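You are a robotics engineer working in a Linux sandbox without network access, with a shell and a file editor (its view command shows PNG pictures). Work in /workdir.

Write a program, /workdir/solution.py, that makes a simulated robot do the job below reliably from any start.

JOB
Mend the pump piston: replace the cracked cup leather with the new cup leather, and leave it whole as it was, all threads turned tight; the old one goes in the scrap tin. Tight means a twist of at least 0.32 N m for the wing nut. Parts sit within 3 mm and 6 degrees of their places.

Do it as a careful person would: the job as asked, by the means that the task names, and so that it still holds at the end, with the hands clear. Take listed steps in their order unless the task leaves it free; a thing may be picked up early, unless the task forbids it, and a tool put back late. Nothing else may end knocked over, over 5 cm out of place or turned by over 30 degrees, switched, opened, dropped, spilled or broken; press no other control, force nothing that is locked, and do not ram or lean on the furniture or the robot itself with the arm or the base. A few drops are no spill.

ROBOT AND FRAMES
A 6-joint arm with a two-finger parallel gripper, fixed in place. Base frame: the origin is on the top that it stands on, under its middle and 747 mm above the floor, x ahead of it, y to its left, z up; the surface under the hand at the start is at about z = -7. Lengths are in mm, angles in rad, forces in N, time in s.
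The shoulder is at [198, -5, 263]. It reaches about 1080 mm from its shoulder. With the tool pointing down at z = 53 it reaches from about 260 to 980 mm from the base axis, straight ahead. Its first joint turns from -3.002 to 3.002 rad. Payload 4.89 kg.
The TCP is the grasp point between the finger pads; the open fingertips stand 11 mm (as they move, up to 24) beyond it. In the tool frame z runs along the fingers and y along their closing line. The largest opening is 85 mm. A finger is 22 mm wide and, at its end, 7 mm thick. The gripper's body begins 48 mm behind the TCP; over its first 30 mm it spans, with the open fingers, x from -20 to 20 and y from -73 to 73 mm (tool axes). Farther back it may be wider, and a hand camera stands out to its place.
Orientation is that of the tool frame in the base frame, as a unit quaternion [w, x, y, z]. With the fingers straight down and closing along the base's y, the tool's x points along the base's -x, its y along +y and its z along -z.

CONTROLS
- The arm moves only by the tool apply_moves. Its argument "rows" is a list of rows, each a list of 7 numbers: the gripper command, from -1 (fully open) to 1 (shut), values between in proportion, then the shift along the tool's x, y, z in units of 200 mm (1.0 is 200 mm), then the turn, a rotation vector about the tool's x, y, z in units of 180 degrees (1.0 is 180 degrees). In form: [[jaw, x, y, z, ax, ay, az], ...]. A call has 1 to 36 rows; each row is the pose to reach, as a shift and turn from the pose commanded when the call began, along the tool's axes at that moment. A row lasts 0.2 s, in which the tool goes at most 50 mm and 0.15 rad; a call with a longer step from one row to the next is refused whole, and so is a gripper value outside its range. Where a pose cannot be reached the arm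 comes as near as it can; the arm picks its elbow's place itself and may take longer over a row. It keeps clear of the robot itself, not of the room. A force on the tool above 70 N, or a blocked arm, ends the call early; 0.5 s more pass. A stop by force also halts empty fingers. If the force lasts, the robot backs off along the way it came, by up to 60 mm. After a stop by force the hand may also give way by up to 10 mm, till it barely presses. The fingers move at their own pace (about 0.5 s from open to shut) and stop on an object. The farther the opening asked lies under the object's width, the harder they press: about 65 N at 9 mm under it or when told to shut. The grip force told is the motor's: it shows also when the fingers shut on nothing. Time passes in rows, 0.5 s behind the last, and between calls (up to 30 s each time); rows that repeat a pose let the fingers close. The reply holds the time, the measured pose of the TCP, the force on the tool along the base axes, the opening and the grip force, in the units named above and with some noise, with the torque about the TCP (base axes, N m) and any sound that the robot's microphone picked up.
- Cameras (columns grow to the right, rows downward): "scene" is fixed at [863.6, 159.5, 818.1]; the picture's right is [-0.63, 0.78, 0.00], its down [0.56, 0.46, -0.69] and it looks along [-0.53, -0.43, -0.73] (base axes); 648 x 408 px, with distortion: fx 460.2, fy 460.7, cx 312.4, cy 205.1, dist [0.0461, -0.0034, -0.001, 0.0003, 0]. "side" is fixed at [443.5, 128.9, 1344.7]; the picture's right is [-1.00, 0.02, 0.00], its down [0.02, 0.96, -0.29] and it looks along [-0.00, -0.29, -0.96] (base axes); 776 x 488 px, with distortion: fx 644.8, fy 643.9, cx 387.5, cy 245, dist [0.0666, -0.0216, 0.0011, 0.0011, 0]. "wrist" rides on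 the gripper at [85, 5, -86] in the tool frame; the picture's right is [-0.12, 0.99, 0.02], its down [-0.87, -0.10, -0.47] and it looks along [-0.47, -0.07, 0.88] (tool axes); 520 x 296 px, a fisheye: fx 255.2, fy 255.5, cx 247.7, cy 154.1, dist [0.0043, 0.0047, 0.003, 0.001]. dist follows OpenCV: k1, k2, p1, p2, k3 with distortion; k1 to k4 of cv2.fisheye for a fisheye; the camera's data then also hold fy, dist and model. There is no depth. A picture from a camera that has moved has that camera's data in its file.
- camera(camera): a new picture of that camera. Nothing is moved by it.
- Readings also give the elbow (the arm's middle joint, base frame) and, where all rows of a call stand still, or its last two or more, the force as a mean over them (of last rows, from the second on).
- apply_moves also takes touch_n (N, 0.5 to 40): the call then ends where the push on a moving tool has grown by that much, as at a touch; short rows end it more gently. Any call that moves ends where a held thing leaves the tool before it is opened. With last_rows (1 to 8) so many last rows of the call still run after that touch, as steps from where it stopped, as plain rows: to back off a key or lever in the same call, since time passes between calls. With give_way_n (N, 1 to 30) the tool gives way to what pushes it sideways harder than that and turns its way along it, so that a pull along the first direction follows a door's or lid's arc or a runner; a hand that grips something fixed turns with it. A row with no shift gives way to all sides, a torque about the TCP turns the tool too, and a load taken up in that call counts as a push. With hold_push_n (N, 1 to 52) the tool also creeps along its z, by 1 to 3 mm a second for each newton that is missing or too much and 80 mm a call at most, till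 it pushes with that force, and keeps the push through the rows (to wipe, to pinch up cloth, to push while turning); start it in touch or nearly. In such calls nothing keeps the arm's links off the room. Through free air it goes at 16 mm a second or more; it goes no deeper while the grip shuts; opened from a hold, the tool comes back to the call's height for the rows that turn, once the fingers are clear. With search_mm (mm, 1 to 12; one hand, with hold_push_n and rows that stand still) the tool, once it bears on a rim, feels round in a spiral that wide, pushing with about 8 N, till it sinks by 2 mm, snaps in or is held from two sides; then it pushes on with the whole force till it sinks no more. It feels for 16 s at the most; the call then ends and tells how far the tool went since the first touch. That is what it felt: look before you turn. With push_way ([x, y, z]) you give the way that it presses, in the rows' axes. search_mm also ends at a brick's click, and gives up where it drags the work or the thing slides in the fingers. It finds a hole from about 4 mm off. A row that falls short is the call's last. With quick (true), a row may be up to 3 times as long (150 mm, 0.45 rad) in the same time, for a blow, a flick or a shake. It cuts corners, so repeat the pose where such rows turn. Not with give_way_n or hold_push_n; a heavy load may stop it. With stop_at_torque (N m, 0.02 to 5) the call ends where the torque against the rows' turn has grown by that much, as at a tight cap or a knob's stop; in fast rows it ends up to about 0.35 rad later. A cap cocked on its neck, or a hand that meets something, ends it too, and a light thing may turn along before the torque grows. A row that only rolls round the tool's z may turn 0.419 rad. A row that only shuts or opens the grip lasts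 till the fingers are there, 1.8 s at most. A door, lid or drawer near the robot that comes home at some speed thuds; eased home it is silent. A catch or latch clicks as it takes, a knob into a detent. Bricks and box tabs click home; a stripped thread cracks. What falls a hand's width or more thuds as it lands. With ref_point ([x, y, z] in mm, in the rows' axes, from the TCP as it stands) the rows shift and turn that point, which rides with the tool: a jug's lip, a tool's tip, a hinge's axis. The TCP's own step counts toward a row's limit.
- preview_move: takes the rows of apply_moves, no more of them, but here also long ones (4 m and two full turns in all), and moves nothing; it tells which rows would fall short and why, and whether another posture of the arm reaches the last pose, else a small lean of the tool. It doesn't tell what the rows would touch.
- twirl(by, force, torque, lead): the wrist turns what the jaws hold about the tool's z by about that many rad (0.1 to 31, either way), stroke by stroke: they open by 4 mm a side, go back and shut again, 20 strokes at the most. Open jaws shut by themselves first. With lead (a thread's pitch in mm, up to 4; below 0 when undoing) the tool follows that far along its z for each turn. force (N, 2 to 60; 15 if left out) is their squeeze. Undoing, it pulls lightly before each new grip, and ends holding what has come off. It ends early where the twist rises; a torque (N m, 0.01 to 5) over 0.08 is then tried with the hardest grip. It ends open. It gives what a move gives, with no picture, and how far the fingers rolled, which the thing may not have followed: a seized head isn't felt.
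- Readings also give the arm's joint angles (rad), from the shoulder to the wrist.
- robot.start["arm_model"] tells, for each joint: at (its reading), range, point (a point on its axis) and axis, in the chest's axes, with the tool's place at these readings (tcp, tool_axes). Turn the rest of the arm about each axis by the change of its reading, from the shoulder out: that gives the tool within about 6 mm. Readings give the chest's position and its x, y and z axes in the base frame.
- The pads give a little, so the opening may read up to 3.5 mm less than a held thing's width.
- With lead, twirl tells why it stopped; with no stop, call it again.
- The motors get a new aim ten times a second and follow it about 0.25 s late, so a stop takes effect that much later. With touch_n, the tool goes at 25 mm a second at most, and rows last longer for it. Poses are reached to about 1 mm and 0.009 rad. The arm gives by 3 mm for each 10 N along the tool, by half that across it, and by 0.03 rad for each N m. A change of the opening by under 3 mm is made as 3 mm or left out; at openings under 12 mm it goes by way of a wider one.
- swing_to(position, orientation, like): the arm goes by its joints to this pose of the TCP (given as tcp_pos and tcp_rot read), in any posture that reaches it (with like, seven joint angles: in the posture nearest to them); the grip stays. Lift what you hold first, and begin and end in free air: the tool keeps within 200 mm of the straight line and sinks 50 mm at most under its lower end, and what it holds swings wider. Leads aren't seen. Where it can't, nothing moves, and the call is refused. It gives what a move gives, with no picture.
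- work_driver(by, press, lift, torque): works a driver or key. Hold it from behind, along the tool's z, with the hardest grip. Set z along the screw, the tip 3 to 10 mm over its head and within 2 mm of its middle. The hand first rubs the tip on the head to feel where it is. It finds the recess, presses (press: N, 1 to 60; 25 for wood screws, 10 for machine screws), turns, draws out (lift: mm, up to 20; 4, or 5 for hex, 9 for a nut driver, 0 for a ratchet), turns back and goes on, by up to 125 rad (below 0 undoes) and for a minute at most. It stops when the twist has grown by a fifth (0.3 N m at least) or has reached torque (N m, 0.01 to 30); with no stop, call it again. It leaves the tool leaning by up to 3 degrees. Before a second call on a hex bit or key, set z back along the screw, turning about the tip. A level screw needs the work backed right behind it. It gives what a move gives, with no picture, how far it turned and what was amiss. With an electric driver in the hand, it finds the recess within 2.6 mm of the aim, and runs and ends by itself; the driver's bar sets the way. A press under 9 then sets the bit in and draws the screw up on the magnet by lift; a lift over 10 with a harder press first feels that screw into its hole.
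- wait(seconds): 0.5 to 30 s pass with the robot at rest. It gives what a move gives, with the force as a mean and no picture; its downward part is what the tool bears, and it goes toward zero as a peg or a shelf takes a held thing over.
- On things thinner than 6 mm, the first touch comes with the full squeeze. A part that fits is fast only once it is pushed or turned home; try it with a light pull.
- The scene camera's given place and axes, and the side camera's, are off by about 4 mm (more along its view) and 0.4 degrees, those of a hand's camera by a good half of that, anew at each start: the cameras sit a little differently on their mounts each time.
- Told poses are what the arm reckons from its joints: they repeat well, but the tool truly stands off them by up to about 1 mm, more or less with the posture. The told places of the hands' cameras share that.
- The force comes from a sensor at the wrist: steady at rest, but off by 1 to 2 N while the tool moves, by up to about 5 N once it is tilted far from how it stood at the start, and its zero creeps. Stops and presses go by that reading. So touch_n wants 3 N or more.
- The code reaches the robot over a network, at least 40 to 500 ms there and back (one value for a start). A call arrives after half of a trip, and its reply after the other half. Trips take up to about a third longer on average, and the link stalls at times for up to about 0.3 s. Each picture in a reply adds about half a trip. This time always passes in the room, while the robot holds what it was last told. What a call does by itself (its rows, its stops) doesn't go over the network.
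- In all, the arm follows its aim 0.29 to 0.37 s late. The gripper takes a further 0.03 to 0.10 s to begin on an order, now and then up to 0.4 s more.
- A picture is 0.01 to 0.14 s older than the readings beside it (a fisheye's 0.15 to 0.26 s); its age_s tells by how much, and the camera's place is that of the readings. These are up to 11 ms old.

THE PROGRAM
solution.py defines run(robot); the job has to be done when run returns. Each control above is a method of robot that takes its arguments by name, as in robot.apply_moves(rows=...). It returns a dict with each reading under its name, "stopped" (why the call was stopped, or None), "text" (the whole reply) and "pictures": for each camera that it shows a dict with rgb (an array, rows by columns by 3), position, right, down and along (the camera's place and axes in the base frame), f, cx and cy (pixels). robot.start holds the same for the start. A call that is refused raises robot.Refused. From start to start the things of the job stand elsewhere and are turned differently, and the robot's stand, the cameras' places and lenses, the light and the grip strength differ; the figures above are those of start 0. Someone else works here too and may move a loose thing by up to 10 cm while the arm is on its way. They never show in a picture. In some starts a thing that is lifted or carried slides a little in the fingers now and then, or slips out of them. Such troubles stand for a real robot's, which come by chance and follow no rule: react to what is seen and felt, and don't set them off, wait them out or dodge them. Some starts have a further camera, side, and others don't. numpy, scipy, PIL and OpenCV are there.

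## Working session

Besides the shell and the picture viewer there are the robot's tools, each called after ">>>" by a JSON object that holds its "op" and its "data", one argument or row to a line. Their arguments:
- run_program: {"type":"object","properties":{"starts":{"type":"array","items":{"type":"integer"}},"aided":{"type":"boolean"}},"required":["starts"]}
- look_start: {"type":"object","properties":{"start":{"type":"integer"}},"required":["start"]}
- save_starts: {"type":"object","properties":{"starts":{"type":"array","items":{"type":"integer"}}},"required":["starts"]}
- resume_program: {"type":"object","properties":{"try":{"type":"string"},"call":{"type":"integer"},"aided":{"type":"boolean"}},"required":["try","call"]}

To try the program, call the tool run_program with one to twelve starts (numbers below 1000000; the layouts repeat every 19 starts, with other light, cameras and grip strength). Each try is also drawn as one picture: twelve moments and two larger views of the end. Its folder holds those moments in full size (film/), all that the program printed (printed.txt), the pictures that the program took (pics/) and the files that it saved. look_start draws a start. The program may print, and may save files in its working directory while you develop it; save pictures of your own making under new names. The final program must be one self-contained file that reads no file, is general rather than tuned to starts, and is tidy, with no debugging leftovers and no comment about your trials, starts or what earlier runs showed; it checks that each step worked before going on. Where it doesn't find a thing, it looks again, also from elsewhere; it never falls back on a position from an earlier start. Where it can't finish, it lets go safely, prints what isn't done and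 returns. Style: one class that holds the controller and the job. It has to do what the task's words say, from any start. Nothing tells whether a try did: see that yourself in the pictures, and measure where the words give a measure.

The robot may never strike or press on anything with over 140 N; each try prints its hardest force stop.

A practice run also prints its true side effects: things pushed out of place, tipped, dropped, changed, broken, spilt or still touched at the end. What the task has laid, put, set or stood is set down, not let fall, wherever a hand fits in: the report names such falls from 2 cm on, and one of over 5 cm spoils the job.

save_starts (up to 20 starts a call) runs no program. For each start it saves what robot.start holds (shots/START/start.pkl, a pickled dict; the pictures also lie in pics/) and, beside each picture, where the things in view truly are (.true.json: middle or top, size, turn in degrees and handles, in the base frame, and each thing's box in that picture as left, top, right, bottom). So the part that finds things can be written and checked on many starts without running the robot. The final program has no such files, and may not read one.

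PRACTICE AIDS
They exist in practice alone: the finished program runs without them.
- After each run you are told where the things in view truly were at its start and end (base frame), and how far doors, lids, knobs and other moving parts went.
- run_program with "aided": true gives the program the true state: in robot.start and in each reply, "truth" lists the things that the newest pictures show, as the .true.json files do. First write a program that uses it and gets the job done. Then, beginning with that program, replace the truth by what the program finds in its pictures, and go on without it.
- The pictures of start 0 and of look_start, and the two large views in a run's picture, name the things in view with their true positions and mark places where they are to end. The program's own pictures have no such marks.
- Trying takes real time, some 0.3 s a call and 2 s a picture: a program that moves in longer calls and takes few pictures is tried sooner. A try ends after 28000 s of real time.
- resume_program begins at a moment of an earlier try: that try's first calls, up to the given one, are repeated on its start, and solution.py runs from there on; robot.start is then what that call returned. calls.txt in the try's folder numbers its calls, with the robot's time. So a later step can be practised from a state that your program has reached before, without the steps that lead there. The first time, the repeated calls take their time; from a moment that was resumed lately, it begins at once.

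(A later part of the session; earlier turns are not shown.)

View /workdir/my/all_scene0.png

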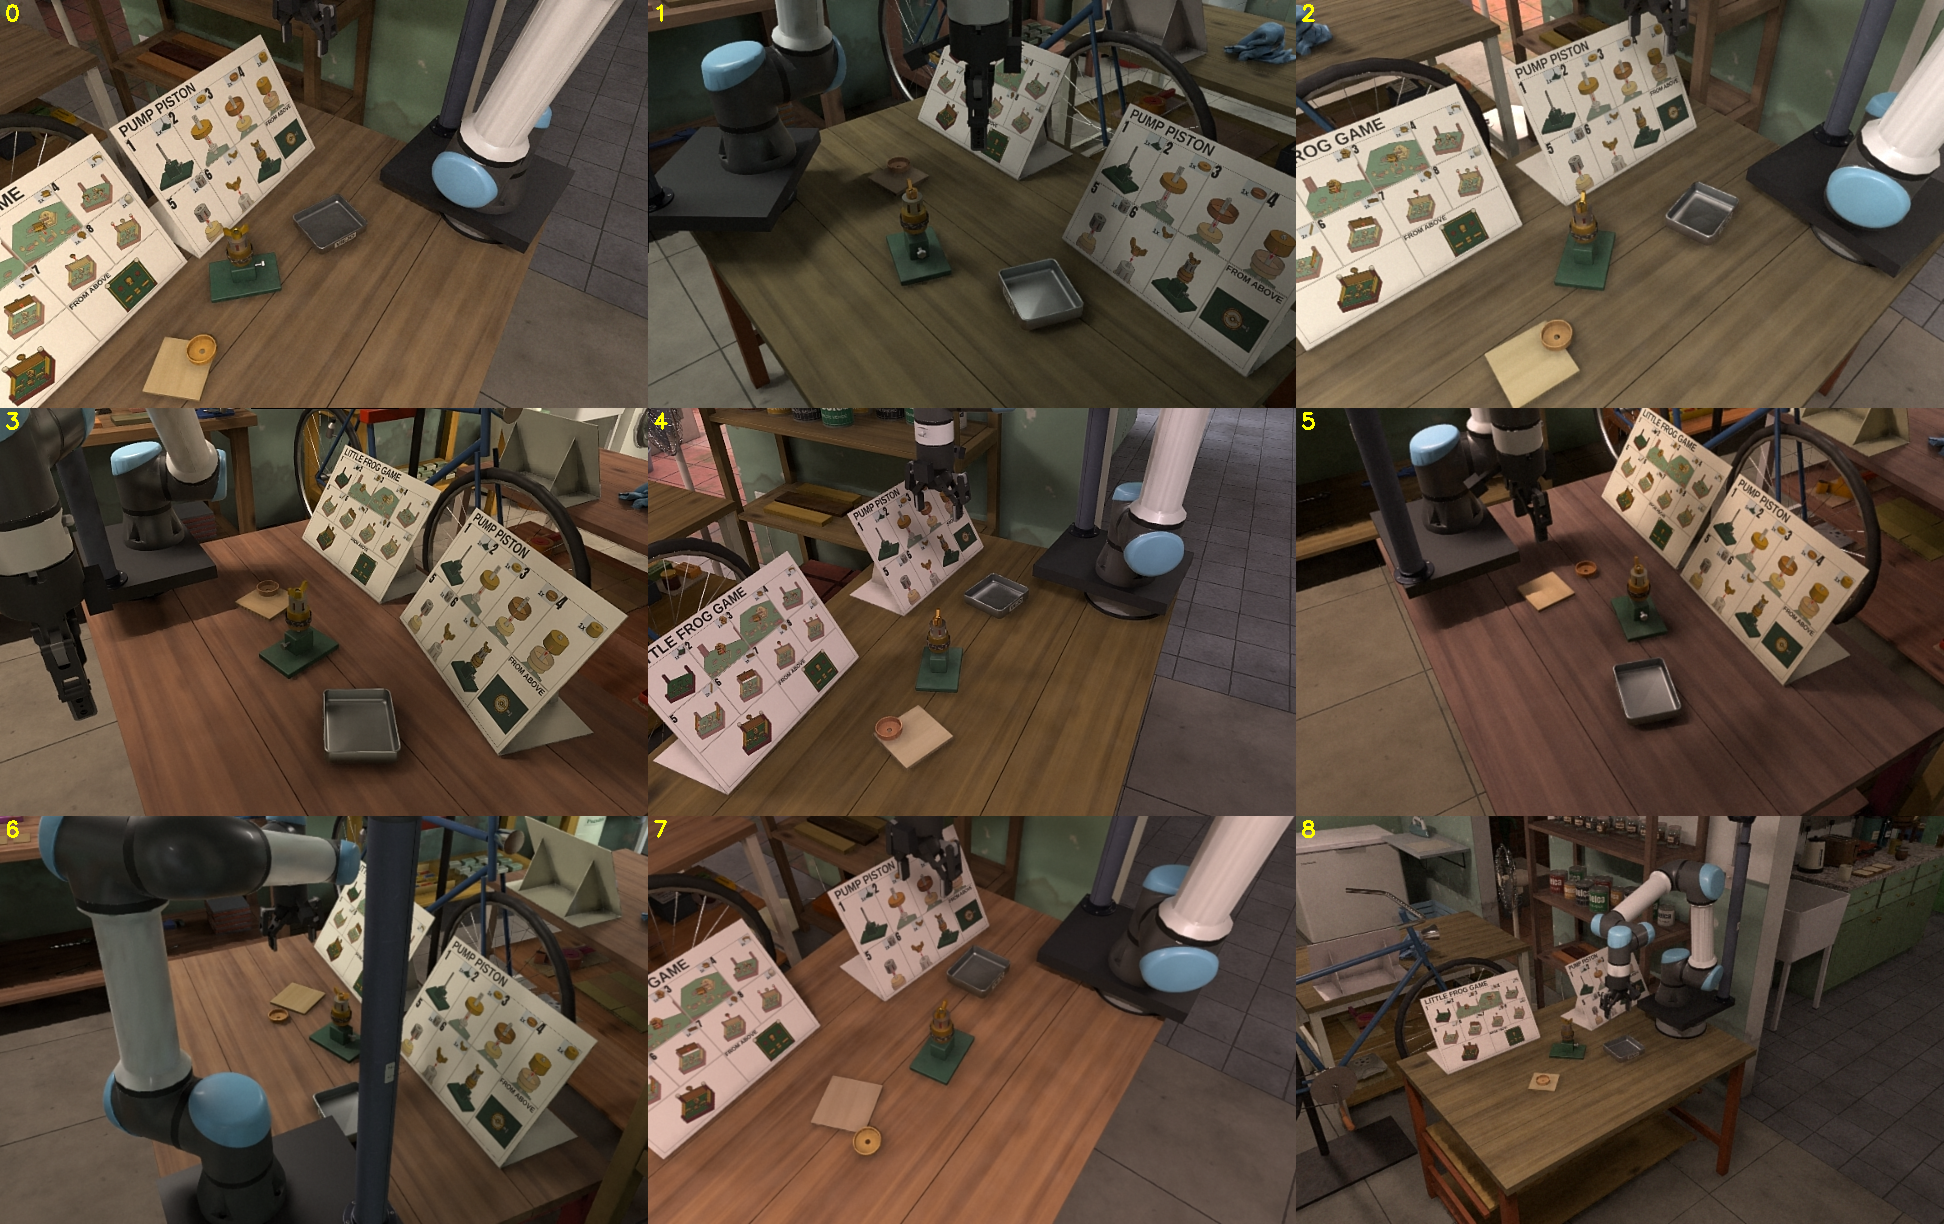

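View /workdir/my/all_scene1.png

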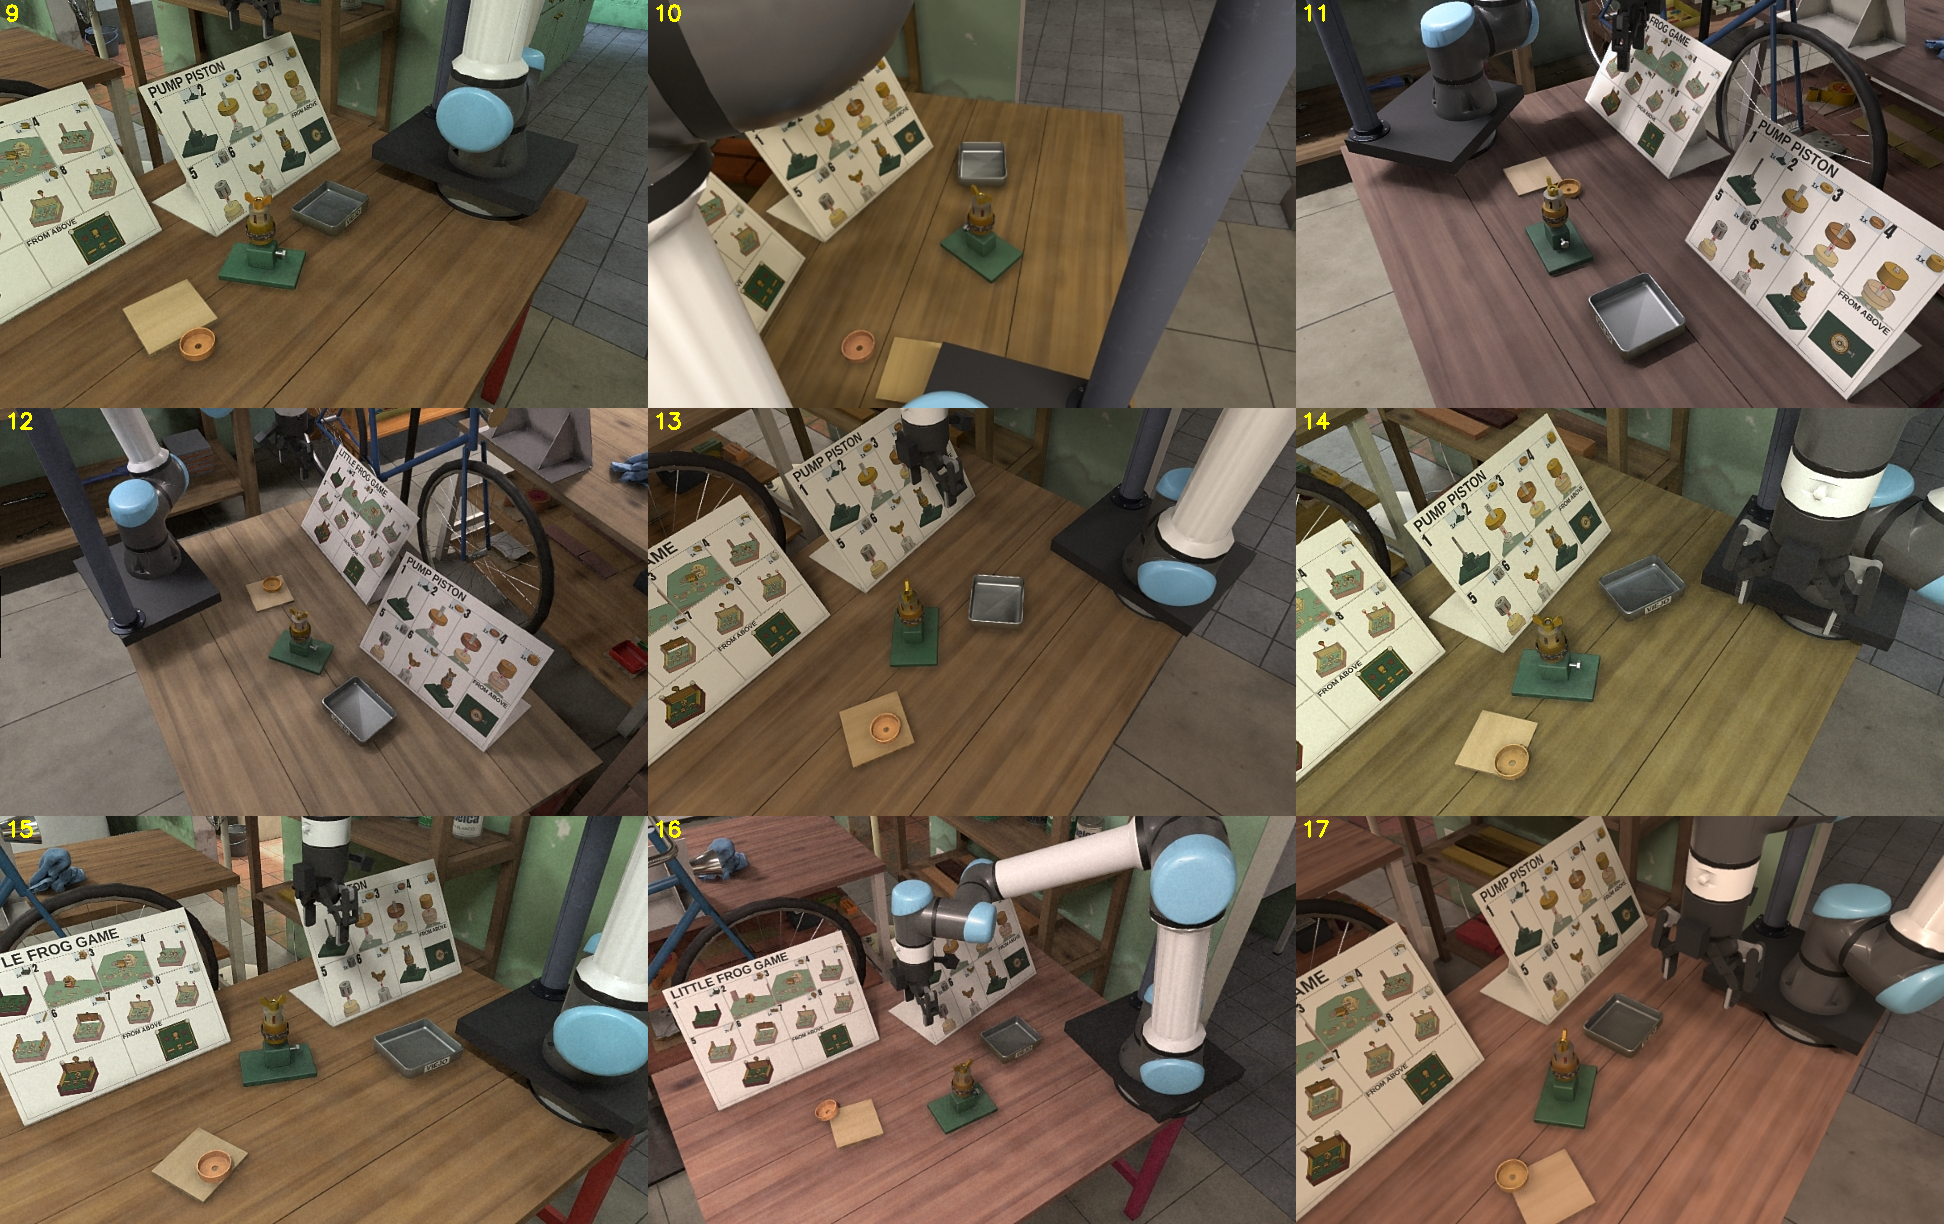

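View /workdir/my/all_side0.png

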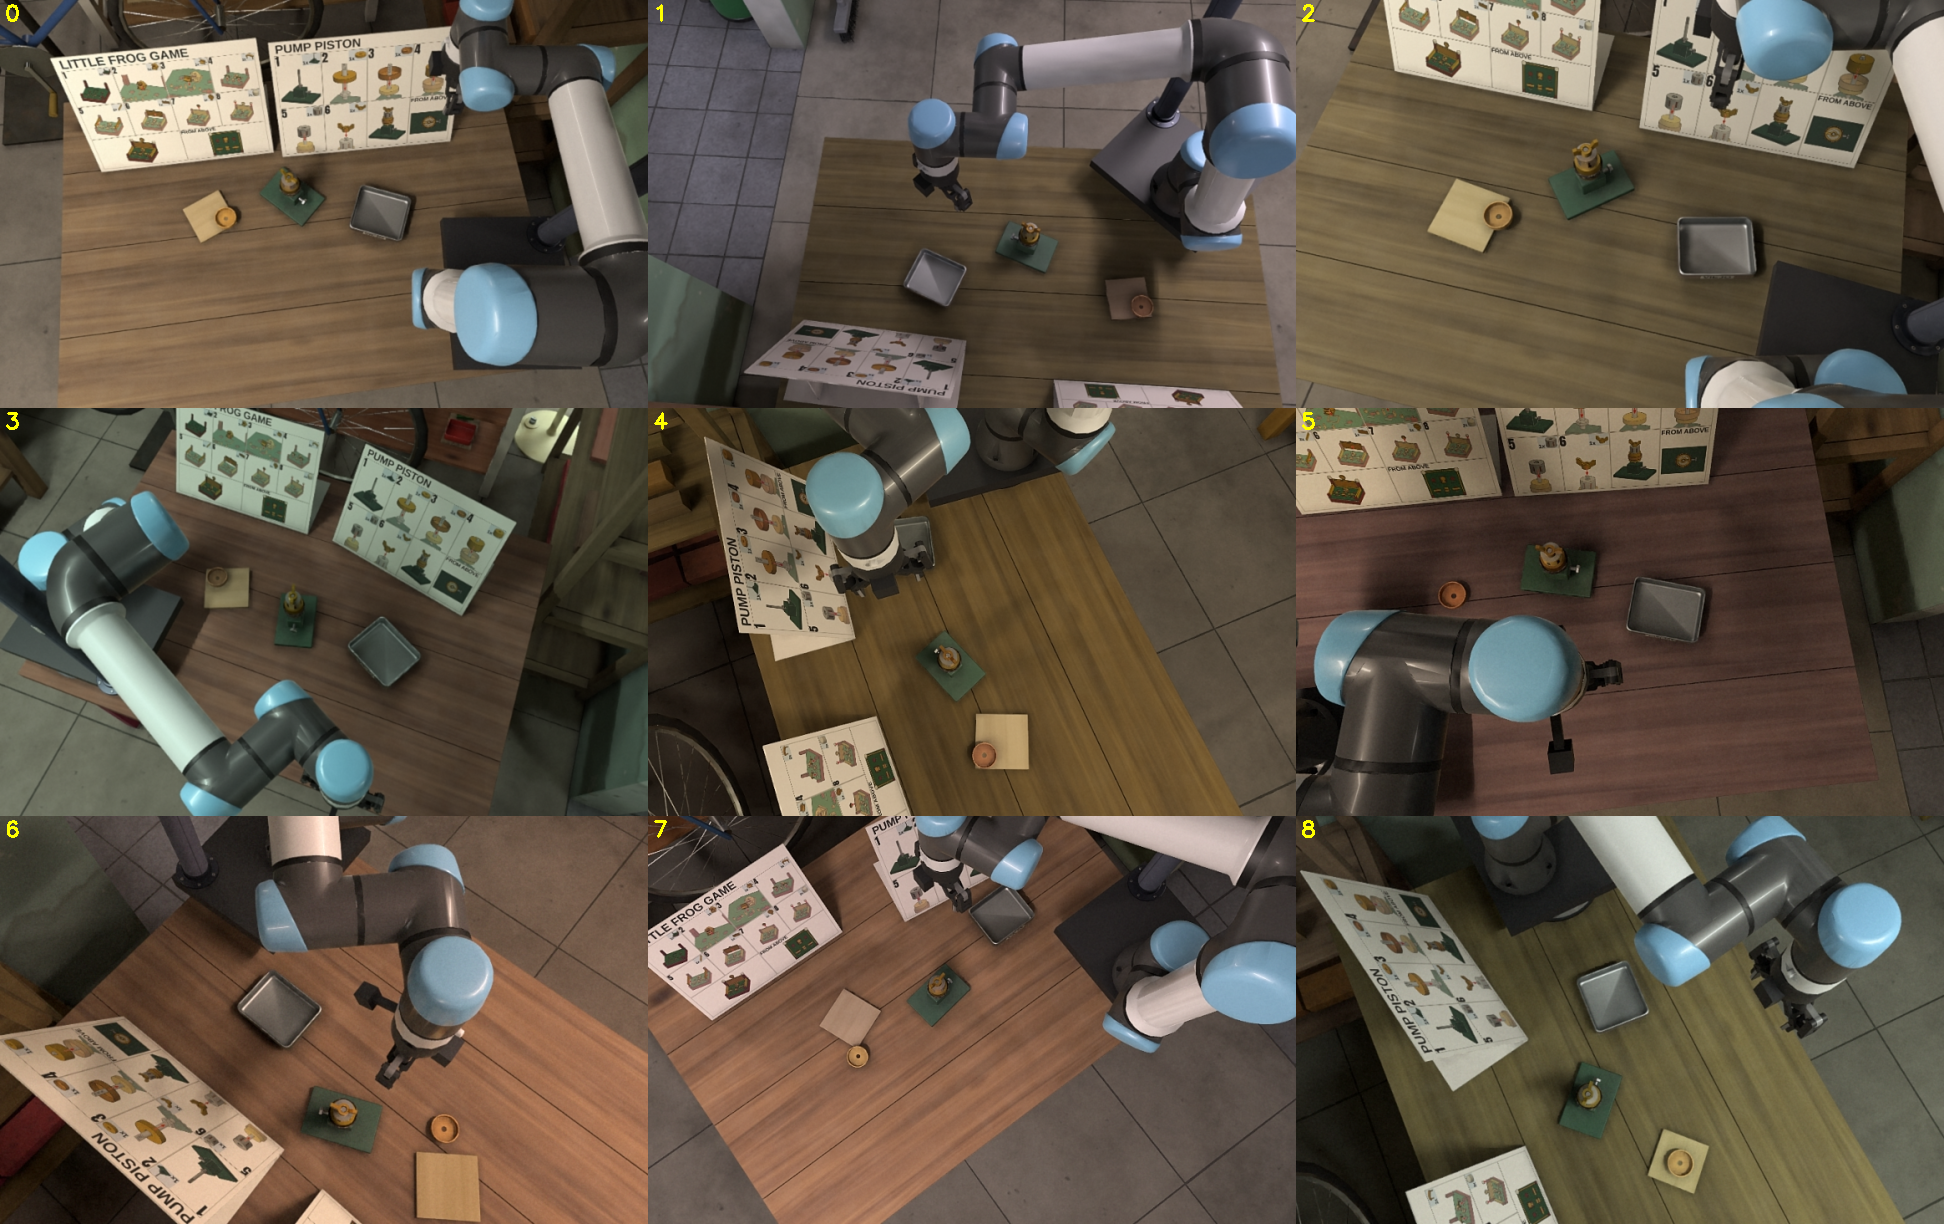

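View /workdir/my/all_side1.png

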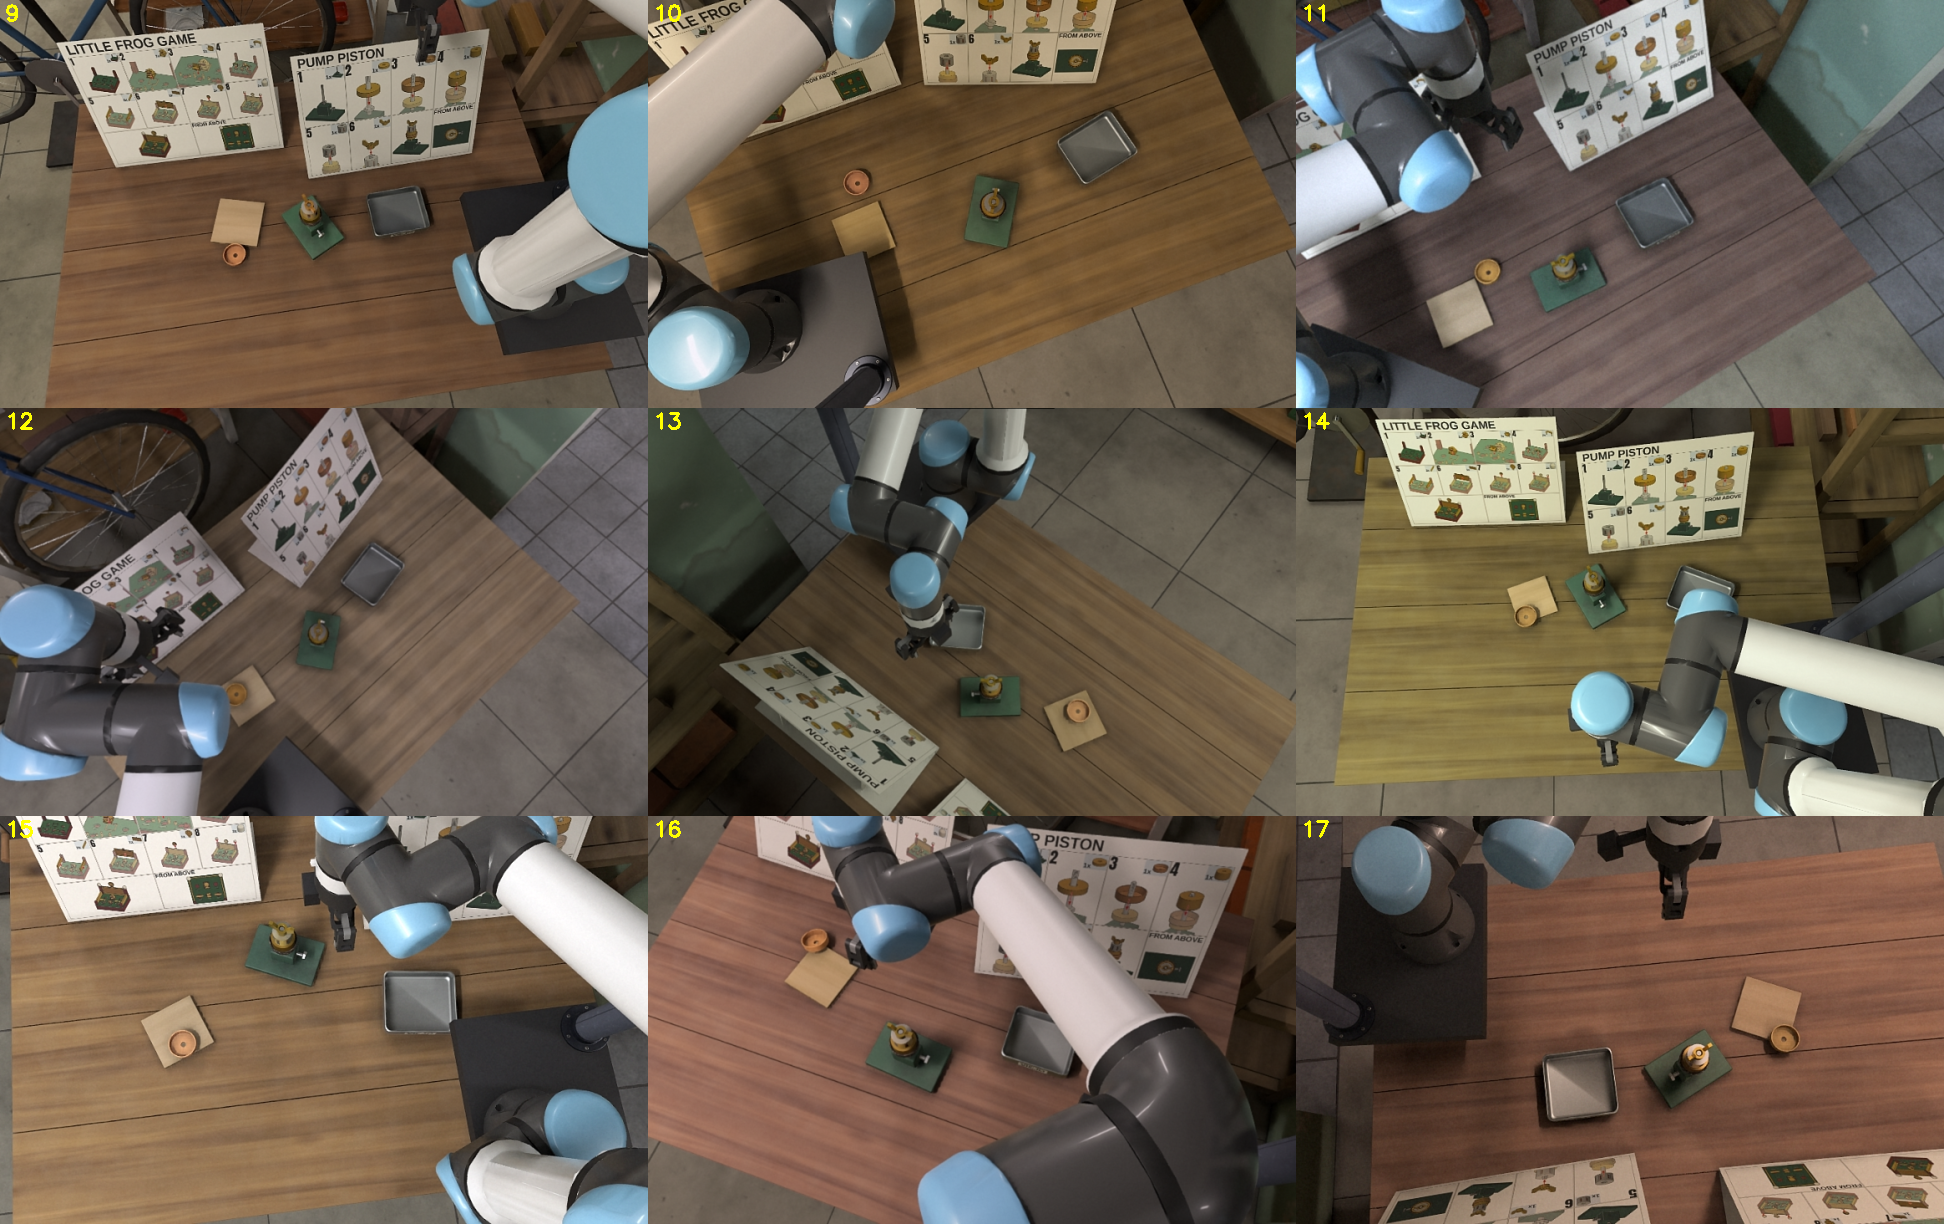

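```bash
cd /workdir && mkdir -p dev && cat > dev/base.py <<'E'
import numpy as np, cv2, pickle
from scipy.spatial.transform import Rotation as Rot

def quat_to_R(q):
    return Rot.from_quat([q[1], q[2], q[3], q[0]]).as_matrix()
def R_to_quat(R):
    x,y,z,w=Rot.from_matrix(R).as_quat(); return [float(w),float(x),float(y),float(z)]
def down(yaw, tilt=0.0):
    """yaw: direction of tool -x (the way the camera leans to look)"""
    R=Rot.from_euler('z',yaw).as_matrix() @ np.diag([-1.,1.,-1.])
    return R @ Rot.from_euler('y',-tilt).as_matrix()

class Base:
    def __init__(s, robot):
        s.r=robot; s.last=robot.start; s.jaw=-1.0; s.truth={}; s.log=[]
        s.note(robot.start)
        s.p=np.array(s.last['tcp_pos'],float); s.R=quat_to_R(s.last['tcp_rot'])
    def note(s,o):
        if 'tcp_pos' in o: s.last=o
        t=o.get('truth')
        if t:
            for th in (t['things'] if isinstance(t,dict) else t):
                if 'centre' in th: s.truth[th['name']]=th
        return o
    def sync(s):
        s.p=np.array(s.last['tcp_pos'],float); s.R=quat_to_R(s.last['tcp_rot'])
    def move(s,p=None,R=None,width=None,step=45.,hold=0,verbose=False,**kw):
        p=s.p if p is None else np.array(p,float); R=s.R if R is None else R
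        if width is not None: s.jaw=float(np.clip(1-2*width/85.,-1,1))
        d=s.R.T@(p-s.p); rv=Rot.from_matrix(s.R.T@R).as_rotvec()
        n=max(1,int(np.ceil(max(np.linalg.norm(d)/step,np.linalg.norm(rv)/0.14))))
        rows=[[s.jaw,*(d*k/n/200),*(rv*k/n/np.pi)] for k in range(1,n+1)]
        rows+= [rows[-1]]*hold
        o=s.note(s.r.apply_moves(rows=[[float(v) for v in r] for r in rows],**kw))
        if o['stopped']: s.sync()
        else: s.p,s.R=p,R
        if verbose or o['stopped']: print('MOVE',np.round(p,1),kw,'\n',o['text'])
        return o
    def pic(s,c='wrist',tag=''):
        o=s.note(s.r.camera(camera=c)); p=o['pictures'][c]
        s.log.append(dict(tag=tag,cam=c,pic=p,tcp=s.last['tcp_pos'],rot=s.last['tcp_rot'],width=s.last['gripper_width'],truth=dict(s.truth)))
        return o
    def save(s):
        pickle.dump(s.log,open('log.pkl','wb'))
E
cat > dev/e1.py <<'E'
def run(robot):
    b=Base(robot)
    print(robot.start.get('truth'))
    J=np.array(b.truth['wing nut']['centre'])
    o=b.move([J[0],J[1],330],verbose=True)
    print(o.keys(), o['pictures'].keys())
    o=b.pic(); print(o['text'], o.keys(), o.get('truth'))
    b.move([J[0],J[1],230],verbose=True); b.pic()
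    b.move([J[0],J[1],185],verbose=True); b.pic()
    b.move([J[0],J[1],260])
    R=down(-np.pi/2,0.5)
    b.move([J[0],J[1]+50,260],R,verbose=True); b.pic()
    b.move([J[0],J[1]+50,160],R,verbose=True); b.pic()
    b.move([J[0],J[1]+50,110],R,verbose=True); b.pic(); b.pic('scene')
    b.move([J[0],J[1]+50,260],R)
    for x in (440,330,220):
        b.move([x,-420,260],R); b.pic()
    for x in (220,330,440):
        b.move([x,-400,220],down(-np.pi/2,0.2)); b.pic()
    b.move([500,-300,300],down(0))
    L=np.array(b.truth['cup leather']['centre'])
    b.move([L[0],L[1],300]);b.move([L[0],L[1],120]); b.pic()
    b.move([L[0],L[1],50]); b.pic(); b.pic('scene')
    b.save()
E
cat dev/base.py dev/e1.py > solution.py
```

```text
(no output)
```

>>> {"op": "run_program", "data": {
  "starts": [0],
  "aided": true
}}

```text
start 0: the program ran to its end; ended at 32 s after 34 calls; force stops 0; side effects: none; picture: runs/002_start0/film.png
truly, at the start (base frame, mm): piston jig middle [516.0, -309.0, 70.0], turned 141.0 degrees; piston plate middle [516.0, -309.0, 74.0], turned 141.0 degrees; cup leather middle [686.0, -250.0, 10.0], turned 169.0 degrees; brass spreader middle [516.0, -309.0, 95.0], turned 141.0 degrees; valve cage middle [516.0, -309.0, 122.0], turned 141.0 degrees; wing nut middle [516.0, -309.0, 149.0], turned 141.0 degrees; cracked cup leather middle [516.0, -309.0, 86.0], turned 141.0 degrees; scrap tin top [289.0, -255.0, -3.0], turned 163.0 degrees; pump piston leaflet middle [324.0, -544.0, 137.0], turned -175.0 degrees; scrap tin middle [289.0, -255.0, 8.0], turned 163.0 degrees
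truly, at the end (base frame, mm): piston jig middle [516.0, -309.0, 70.0], turned 141.0 degrees; cup leather middle [686.0, -250.0, 10.0], turned 169.0 degrees; brass spreader middle [516.0, -309.0, 95.0], turned 141.0 degrees; valve cage middle [516.0, -309.0, 122.0], turned 141.0 degrees; wing nut middle [516.0, -309.0, 149.0], turned 141.0 degrees; cracked cup leather middle [516.0, -309.0, 86.0], turned 141.0 degrees; scrap tin top [289.0, -255.0, -3.0], turned 163.0 degrees; spares board middle [729.0, -259.0, -2.0], turned -150.0 degrees; frog game leaflet middle [803.0, -514.0, 137.0], turned -174.0 degrees; scrap tin middle [289.0, -255.0, 8.0], turned 163.0 degrees
, 121.0, 29.0], 'yaw': 163.0, 'tilt': 0, 'foot_top_z': [-7.0, 22.0]}, {'name': 'frog game leaflet', 'centre': [803.0, -514.0, 137.0], 'size': [454.0, 208.0, 287.0], 'yaw': -174.0, 'tilt': 0, 'foot_top_z': [-7.0, 281.0]}]
MOVE [ 516. -309.  230.] {} 
 time_s: 4.0
tcp_pos: [516.3, -309.2, 230.3]
tcp_rot: [0.0, -0.001, 1.0, 0.001]
force: [0.1, 0.3, -0.9]
wrist_torque: [-0.05, 0.0, 0.0]
gripper_width: 85.3
finger_force: 0.1
joint angles: [-0.841, 0.237, 0.0, 1.88, 2.115, 1.571, -0.843]
elbow: [132.1, -69.8, 676.1]
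joints allow a turn about the tool's z of: [3.84, -2.094]
chest position: [-0.1, 0.0, 262.9]
chest axes: [[1.0, 0.0, 0.0], [0.0, 1.0, 0.0], [0.0, 0.0, 1.0]]
MOVE [ 516. -309.  185.] {} 
 time_s: 5.2
tcp_pos: [516.1, -308.6, 184.8]
tcp_rot: [0.0, -0.001, 1.0, 0.001]
force: [0.1, 0.5, 0.3]
wrist_torque: [-0.07, 0.01, 0.0]
gripper_width: 85.3
finger_force: 0.0
joint angles: [-0.841, 0.3, 0.0, 1.934, 2.234, 1.571, -0.843]
elbow: [149.0, -89.0, 668.9]
joints allow a turn about the tool's z of: [3.84, -2.094]
chest position: [-0.1, 0.0, 262.9]
chest axes: [[1.0, 0.0, 0.0], [0.0, 1.0, 0.0], [0.0, 0.0, 1.0]]
MOVE [ 516. -259.  260.] {} 
 time_s: 9.6
tcp_pos: [516.4, -259.1, 260.3]
tcp_rot: [0.174, 0.686, 0.684, -0.175]
force: [0.0, 1.0, -1.2]
wrist_torque: [-0.2, -0.02, 0.01]
gripper_width: 85.3
finger_force: 0.2
joint angles: [-0.588, 0.129, 0.0, 2.101, 2.522, 1.983, 0.925]
elbow: [109.2, -23.8, 685.0]
joints allow a turn about the tool's z of: [2.094, -3.84]
chest position: [-0.1, 0.0, 262.9]
chest axes: [[1.0, 0.0, 0.0], [0.0, 1.0, 0.0], [0.0, 0.0, 1.0]]
MOVE [ 516. -259.  160.] {} 
 time_s: 11.2
tcp_pos: [516.3, -258.6, 160.2]
tcp_rot: [0.173, 0.685, 0.685, -0.176]
force: [0.6, 0.7, -0.2]
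wrist_torque: [-0.09, 0.07, -0.03]
gripper_width: 85.3
finger_force: 0.1
joint angles: [-0.586, 0.332, 0.0, 2.197, 2.819, 1.983, 0.923]
elbow: [179.1, -71.0, 665.0]
joints allow a turn about the tool's z of: [2.094, -3.84]
chest position: [-0.1, 0.0, 262.9]
chest axes: [[1.0, 0.0, 0.0], [0.0, 1.0, 0.0], [0.0, 0.0, 1.0]]
MOVE [ 516. -259.  110.] {} 
 time_s: 12.5
tcp_pos: [516.5, -258.9, 110.0]
tcp_rot: [0.173, 0.685, 0.685, -0.176]
force: [0.1, 1.2, -0.3]
wrist_torque: [-0.16, 0.02, 0.0]
gripper_width: 85.3
finger_force: 0.1
joint angles: [-0.586, 0.459, 0.0, 2.217, 2.967, 1.983, 0.923]
elbow: [221.0, -98.0, 644.0]
joints allow a turn about the tool's z of: [2.094, -3.84]
chest position: [-0.1, 0.0, 262.9]
chest axes: [[1.0, 0.0, 0.0], [0.0, 1.0, 0.0], [0.0, 0.0, 1.0]]
```

```bash
cd /workdir; ls -R runs/002_start0; head -30 runs/002_start0/printed.txt | cut -c1-400; cat runs/002_start0/calls.txt | cut -c1-200
```

```text
runs/002_start0:
calls.txt
film
film.png
log.pkl
pics
printed.txt
solution.py

runs/002_start0/film:
00_0s.png
01_5s.png
02_5s.png
03_11s.png
04_13s.png
05_13s.png
06_19s.png
07_19s.png
08_27s.png
09_32s.png
10_32s.png
11_32s.png

runs/002_start0/pics:
000_scene.json
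000_scene.png
000_side.json
000_side.png
000_wrist.json
000_wrist.png
002_wrist.json
002_wrist.png
004_wrist.json
004_wrist.png
007_wrist.json
007_wrist.png
010_wrist.json
010_wrist.png
013_wrist.json
013_wrist.png
015_wrist.json
015_wrist.png
016_scene.json
016_scene.png
019_wrist.json
019_wrist.png
021_wrist.json
021_wrist.png
024_wrist.json
024_wrist.png
026_wrist.json
026_wrist.png
028_wrist.json
028_wrist.png
030_wrist.json
030_wrist.png
035_wrist.json
035_wrist.png
037_wrist.json
037_wrist.png
038_scene.json
038_scene.png
[{'name': 'piston jig', 'centre': [516.0, -309.0, 70.0], 'size': [145.0, 97.0, 154.0], 'yaw': 141.0, 'tilt': 0, 'foot_top_z': [-7.0, 147.0]}, {'name': 'piston plate', 'centre': [516.0, -309.0, 74.0], 'size': [46.0, 46.0, 10.0], 'yaw': 141.0, 'tilt': 0, 'foot_top_z': [69.0, 79.0]}, {'name': 'cup leather', 'centre': [686.0, -250.0, 10.0], 'size': [54.0, 54.0, 15.0], 'yaw': 169.0, 'tilt': 0, 'foot_to
MOVE [ 516. -309.  330.] {} 
 time_s: 2.5
tcp_pos: [516.0, -308.3, 330.1]
tcp_rot: [-0.001, -0.001, 1.0, 0.0]
force: [-1.1, 0.0, -0.5]
wrist_torque: [0.0, -0.16, -0.01]
gripper_width: 85.3
finger_force: 0.2
joint angles: [-0.84, 0.138, 0.0, 1.721, 1.859, 1.571, -0.841]
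elbow: [104.1, -39.0, 684.0]
joints allow a turn about the tool's z of: [3.84, -2.094]
chest position: [-0.1, 0.0, 262.9]
chest axes: [[1.0, 0.0001, 0.0], [-0.0001, 1.0, 0.0], [0.0, 0.0, 1.0]]
dict_keys(['stopped', 'text', 'time_s', 'tcp_pos', 'tcp_rot', 'force', 'wrist_torque', 'gripper_width', 'finger_force', 'joint angles', 'elbow', "joints allow a turn about the tool's z of", 'chest position', 'chest axes', 'truth', 'pictures']) dict_keys([])
taken dict_keys(['stopped', 'text', 'taken', 'truth', 'pictures']) [{'name': 'piston jig', 'centre': [516.0, -309.0, 70.0], 'size': [145.0, 97.0, 154.0], 'yaw': 141.0, 'tilt': 0, 'foot_top_z': [-7.0, 147.0]}, {'name': 'piston plate', 'centre': [516.0, -309.0, 74.0], 'size': [46.0, 46.0, 10.0], 'yaw': 141.0, 'tilt': 0, 'foot_top_z': [69.0, 79.0]}, {'name': 'cup leather', 'centre': [686.0, -250.0, 1
MOVE [ 516. -309.  230.] {} 
 time_s: 4.0
tcp_pos: [516.3, -309.2, 230.3]
tcp_rot: [0.0, -0.001, 1.0, 0.001]
force: [0.1, 0.3, -0.9]
wrist_torque: [-0.05, 0.0, 0.0]
gripper_width: 85.3
finger_force: 0.1
joint angles: [-0.841, 0.237, 0.0, 1.88, 2.115, 1.571, -0.843]
elbow: [132.1, -69.8, 676.1]
joints allow a turn about the tool's z of: [3.84, -2.094]
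chest position: [-0.1, 0.0, 262.9]
chest axes: [[1.0, 0.0, 0.0], [0.0, 1.0, 0.0], [0.0, 0.0, 1.0]]
MOVE [ 516. -309.  185.] {} 
1 2.5 s apply_moves
2 2.6 s camera
3 4.0 s apply_moves
4 4.1 s camera
5 5.2 s apply_moves
6 5.2 s camera
7 6.5 s apply_moves
8 9.6 s apply_moves
9 9.7 s camera
10 11.2 s apply_moves
11 11.3 s camera
12 12.5 s apply_moves
13 12.6 s camera
14 12.7 s camera
15 14.3 s apply_moves
16 15.9 s apply_moves
17 16.0 s camera
18 17.4 s apply_moves
19 17.5 s camera
20 19.0 s apply_moves
21 19.1 s camera
22 20.5 s apply_moves
23 20.6 s camera
24 22.0 s apply_moves
25 22.1 s camera
26 23.5 s apply_moves
27 23.6 s camera
28 26.8 s apply_moves
29 28.6 s apply_moves
30 30.2 s apply_moves
31 30.2 s camera
32 31.5 s apply_moves
33 31.6 s camera
34 31.7 s camera
```

View /workdir/runs/002_start0/film.png

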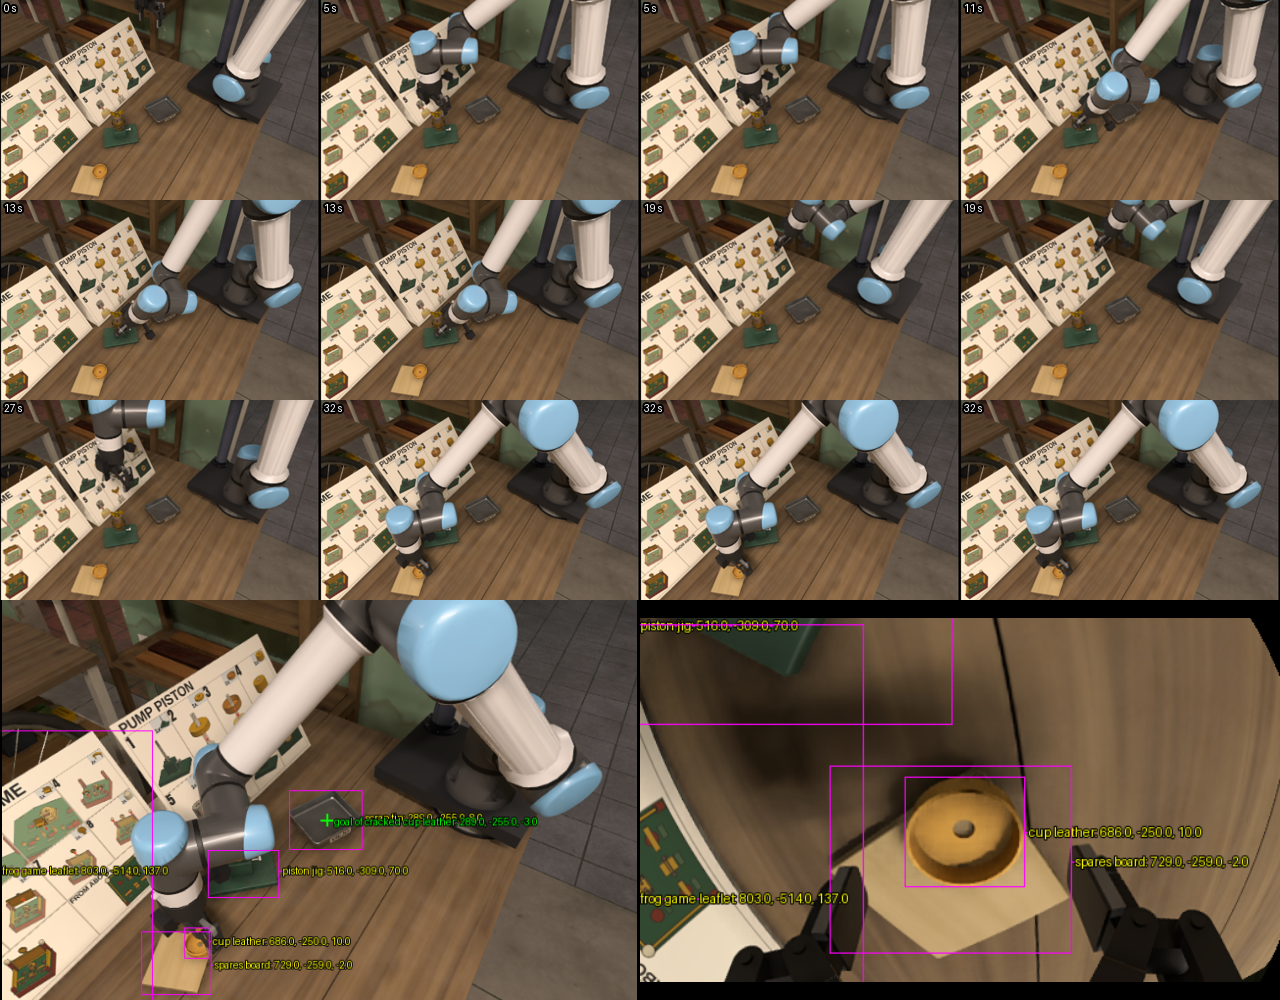

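```bash
cd /workdir && cat > dev/mont.py <<'E'
import sys,pickle,numpy as np,cv2
def montage(ims,cols,path,labels=None):
    h=max(i.shape[0] for i in ims); w=max(i.shape[1] for i in ims)
    rows=(len(ims)+cols-1)//cols
    out=np.zeros((rows*h,cols*w,3),np.uint8)
    for k,i in enumerate(ims):
        y,x=k//cols*h,k%cols*w
        out[y:y+i.shape[0],x:x+i.shape[1]]=i if i.ndim==3 else i[:,:,None]
        if labels: cv2.putText(out,str(labels[k]),(x+3,y+14),0,0.45,(255,255,0),1,cv2.LINE_AA)
    cv2.imwrite(path,out[:,:,::-1])
if __name__=='__main__':
    log=pickle.load(open(sys.argv[1]+'/log.pkl','rb'))
    idx=eval(sys.argv[2]) if sys.argv[2]!='all' else range(len(log)); sc=float(sys.argv[3]); cols=int(sys.argv[4])
    crop=eval(sys.argv[5]) if len(sys.argv)>5 else None
    ims=[]
    for i in idx:
        im=log[i]['pic']['rgb']
        if crop: im=im[crop[1]:crop[3],crop[0]:crop[2]]
        ims.append(cv2.resize(im,None,fx=sc,fy=sc,interpolation=cv2.INTER_CUBIC))
    montage(ims,cols,'my/m.png',[f"{i} {log[i]['tag']}" for i in idx])
E
python3 dev/mont.py runs/002_start0 "[0,1,2,3,4,5]" 1.7 2; cp my/m.png my/m1.png;  python3 dev/mont.py runs/002_start0 "[7,8,9,12]" 1.7 2
```

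```text
(no output)
```

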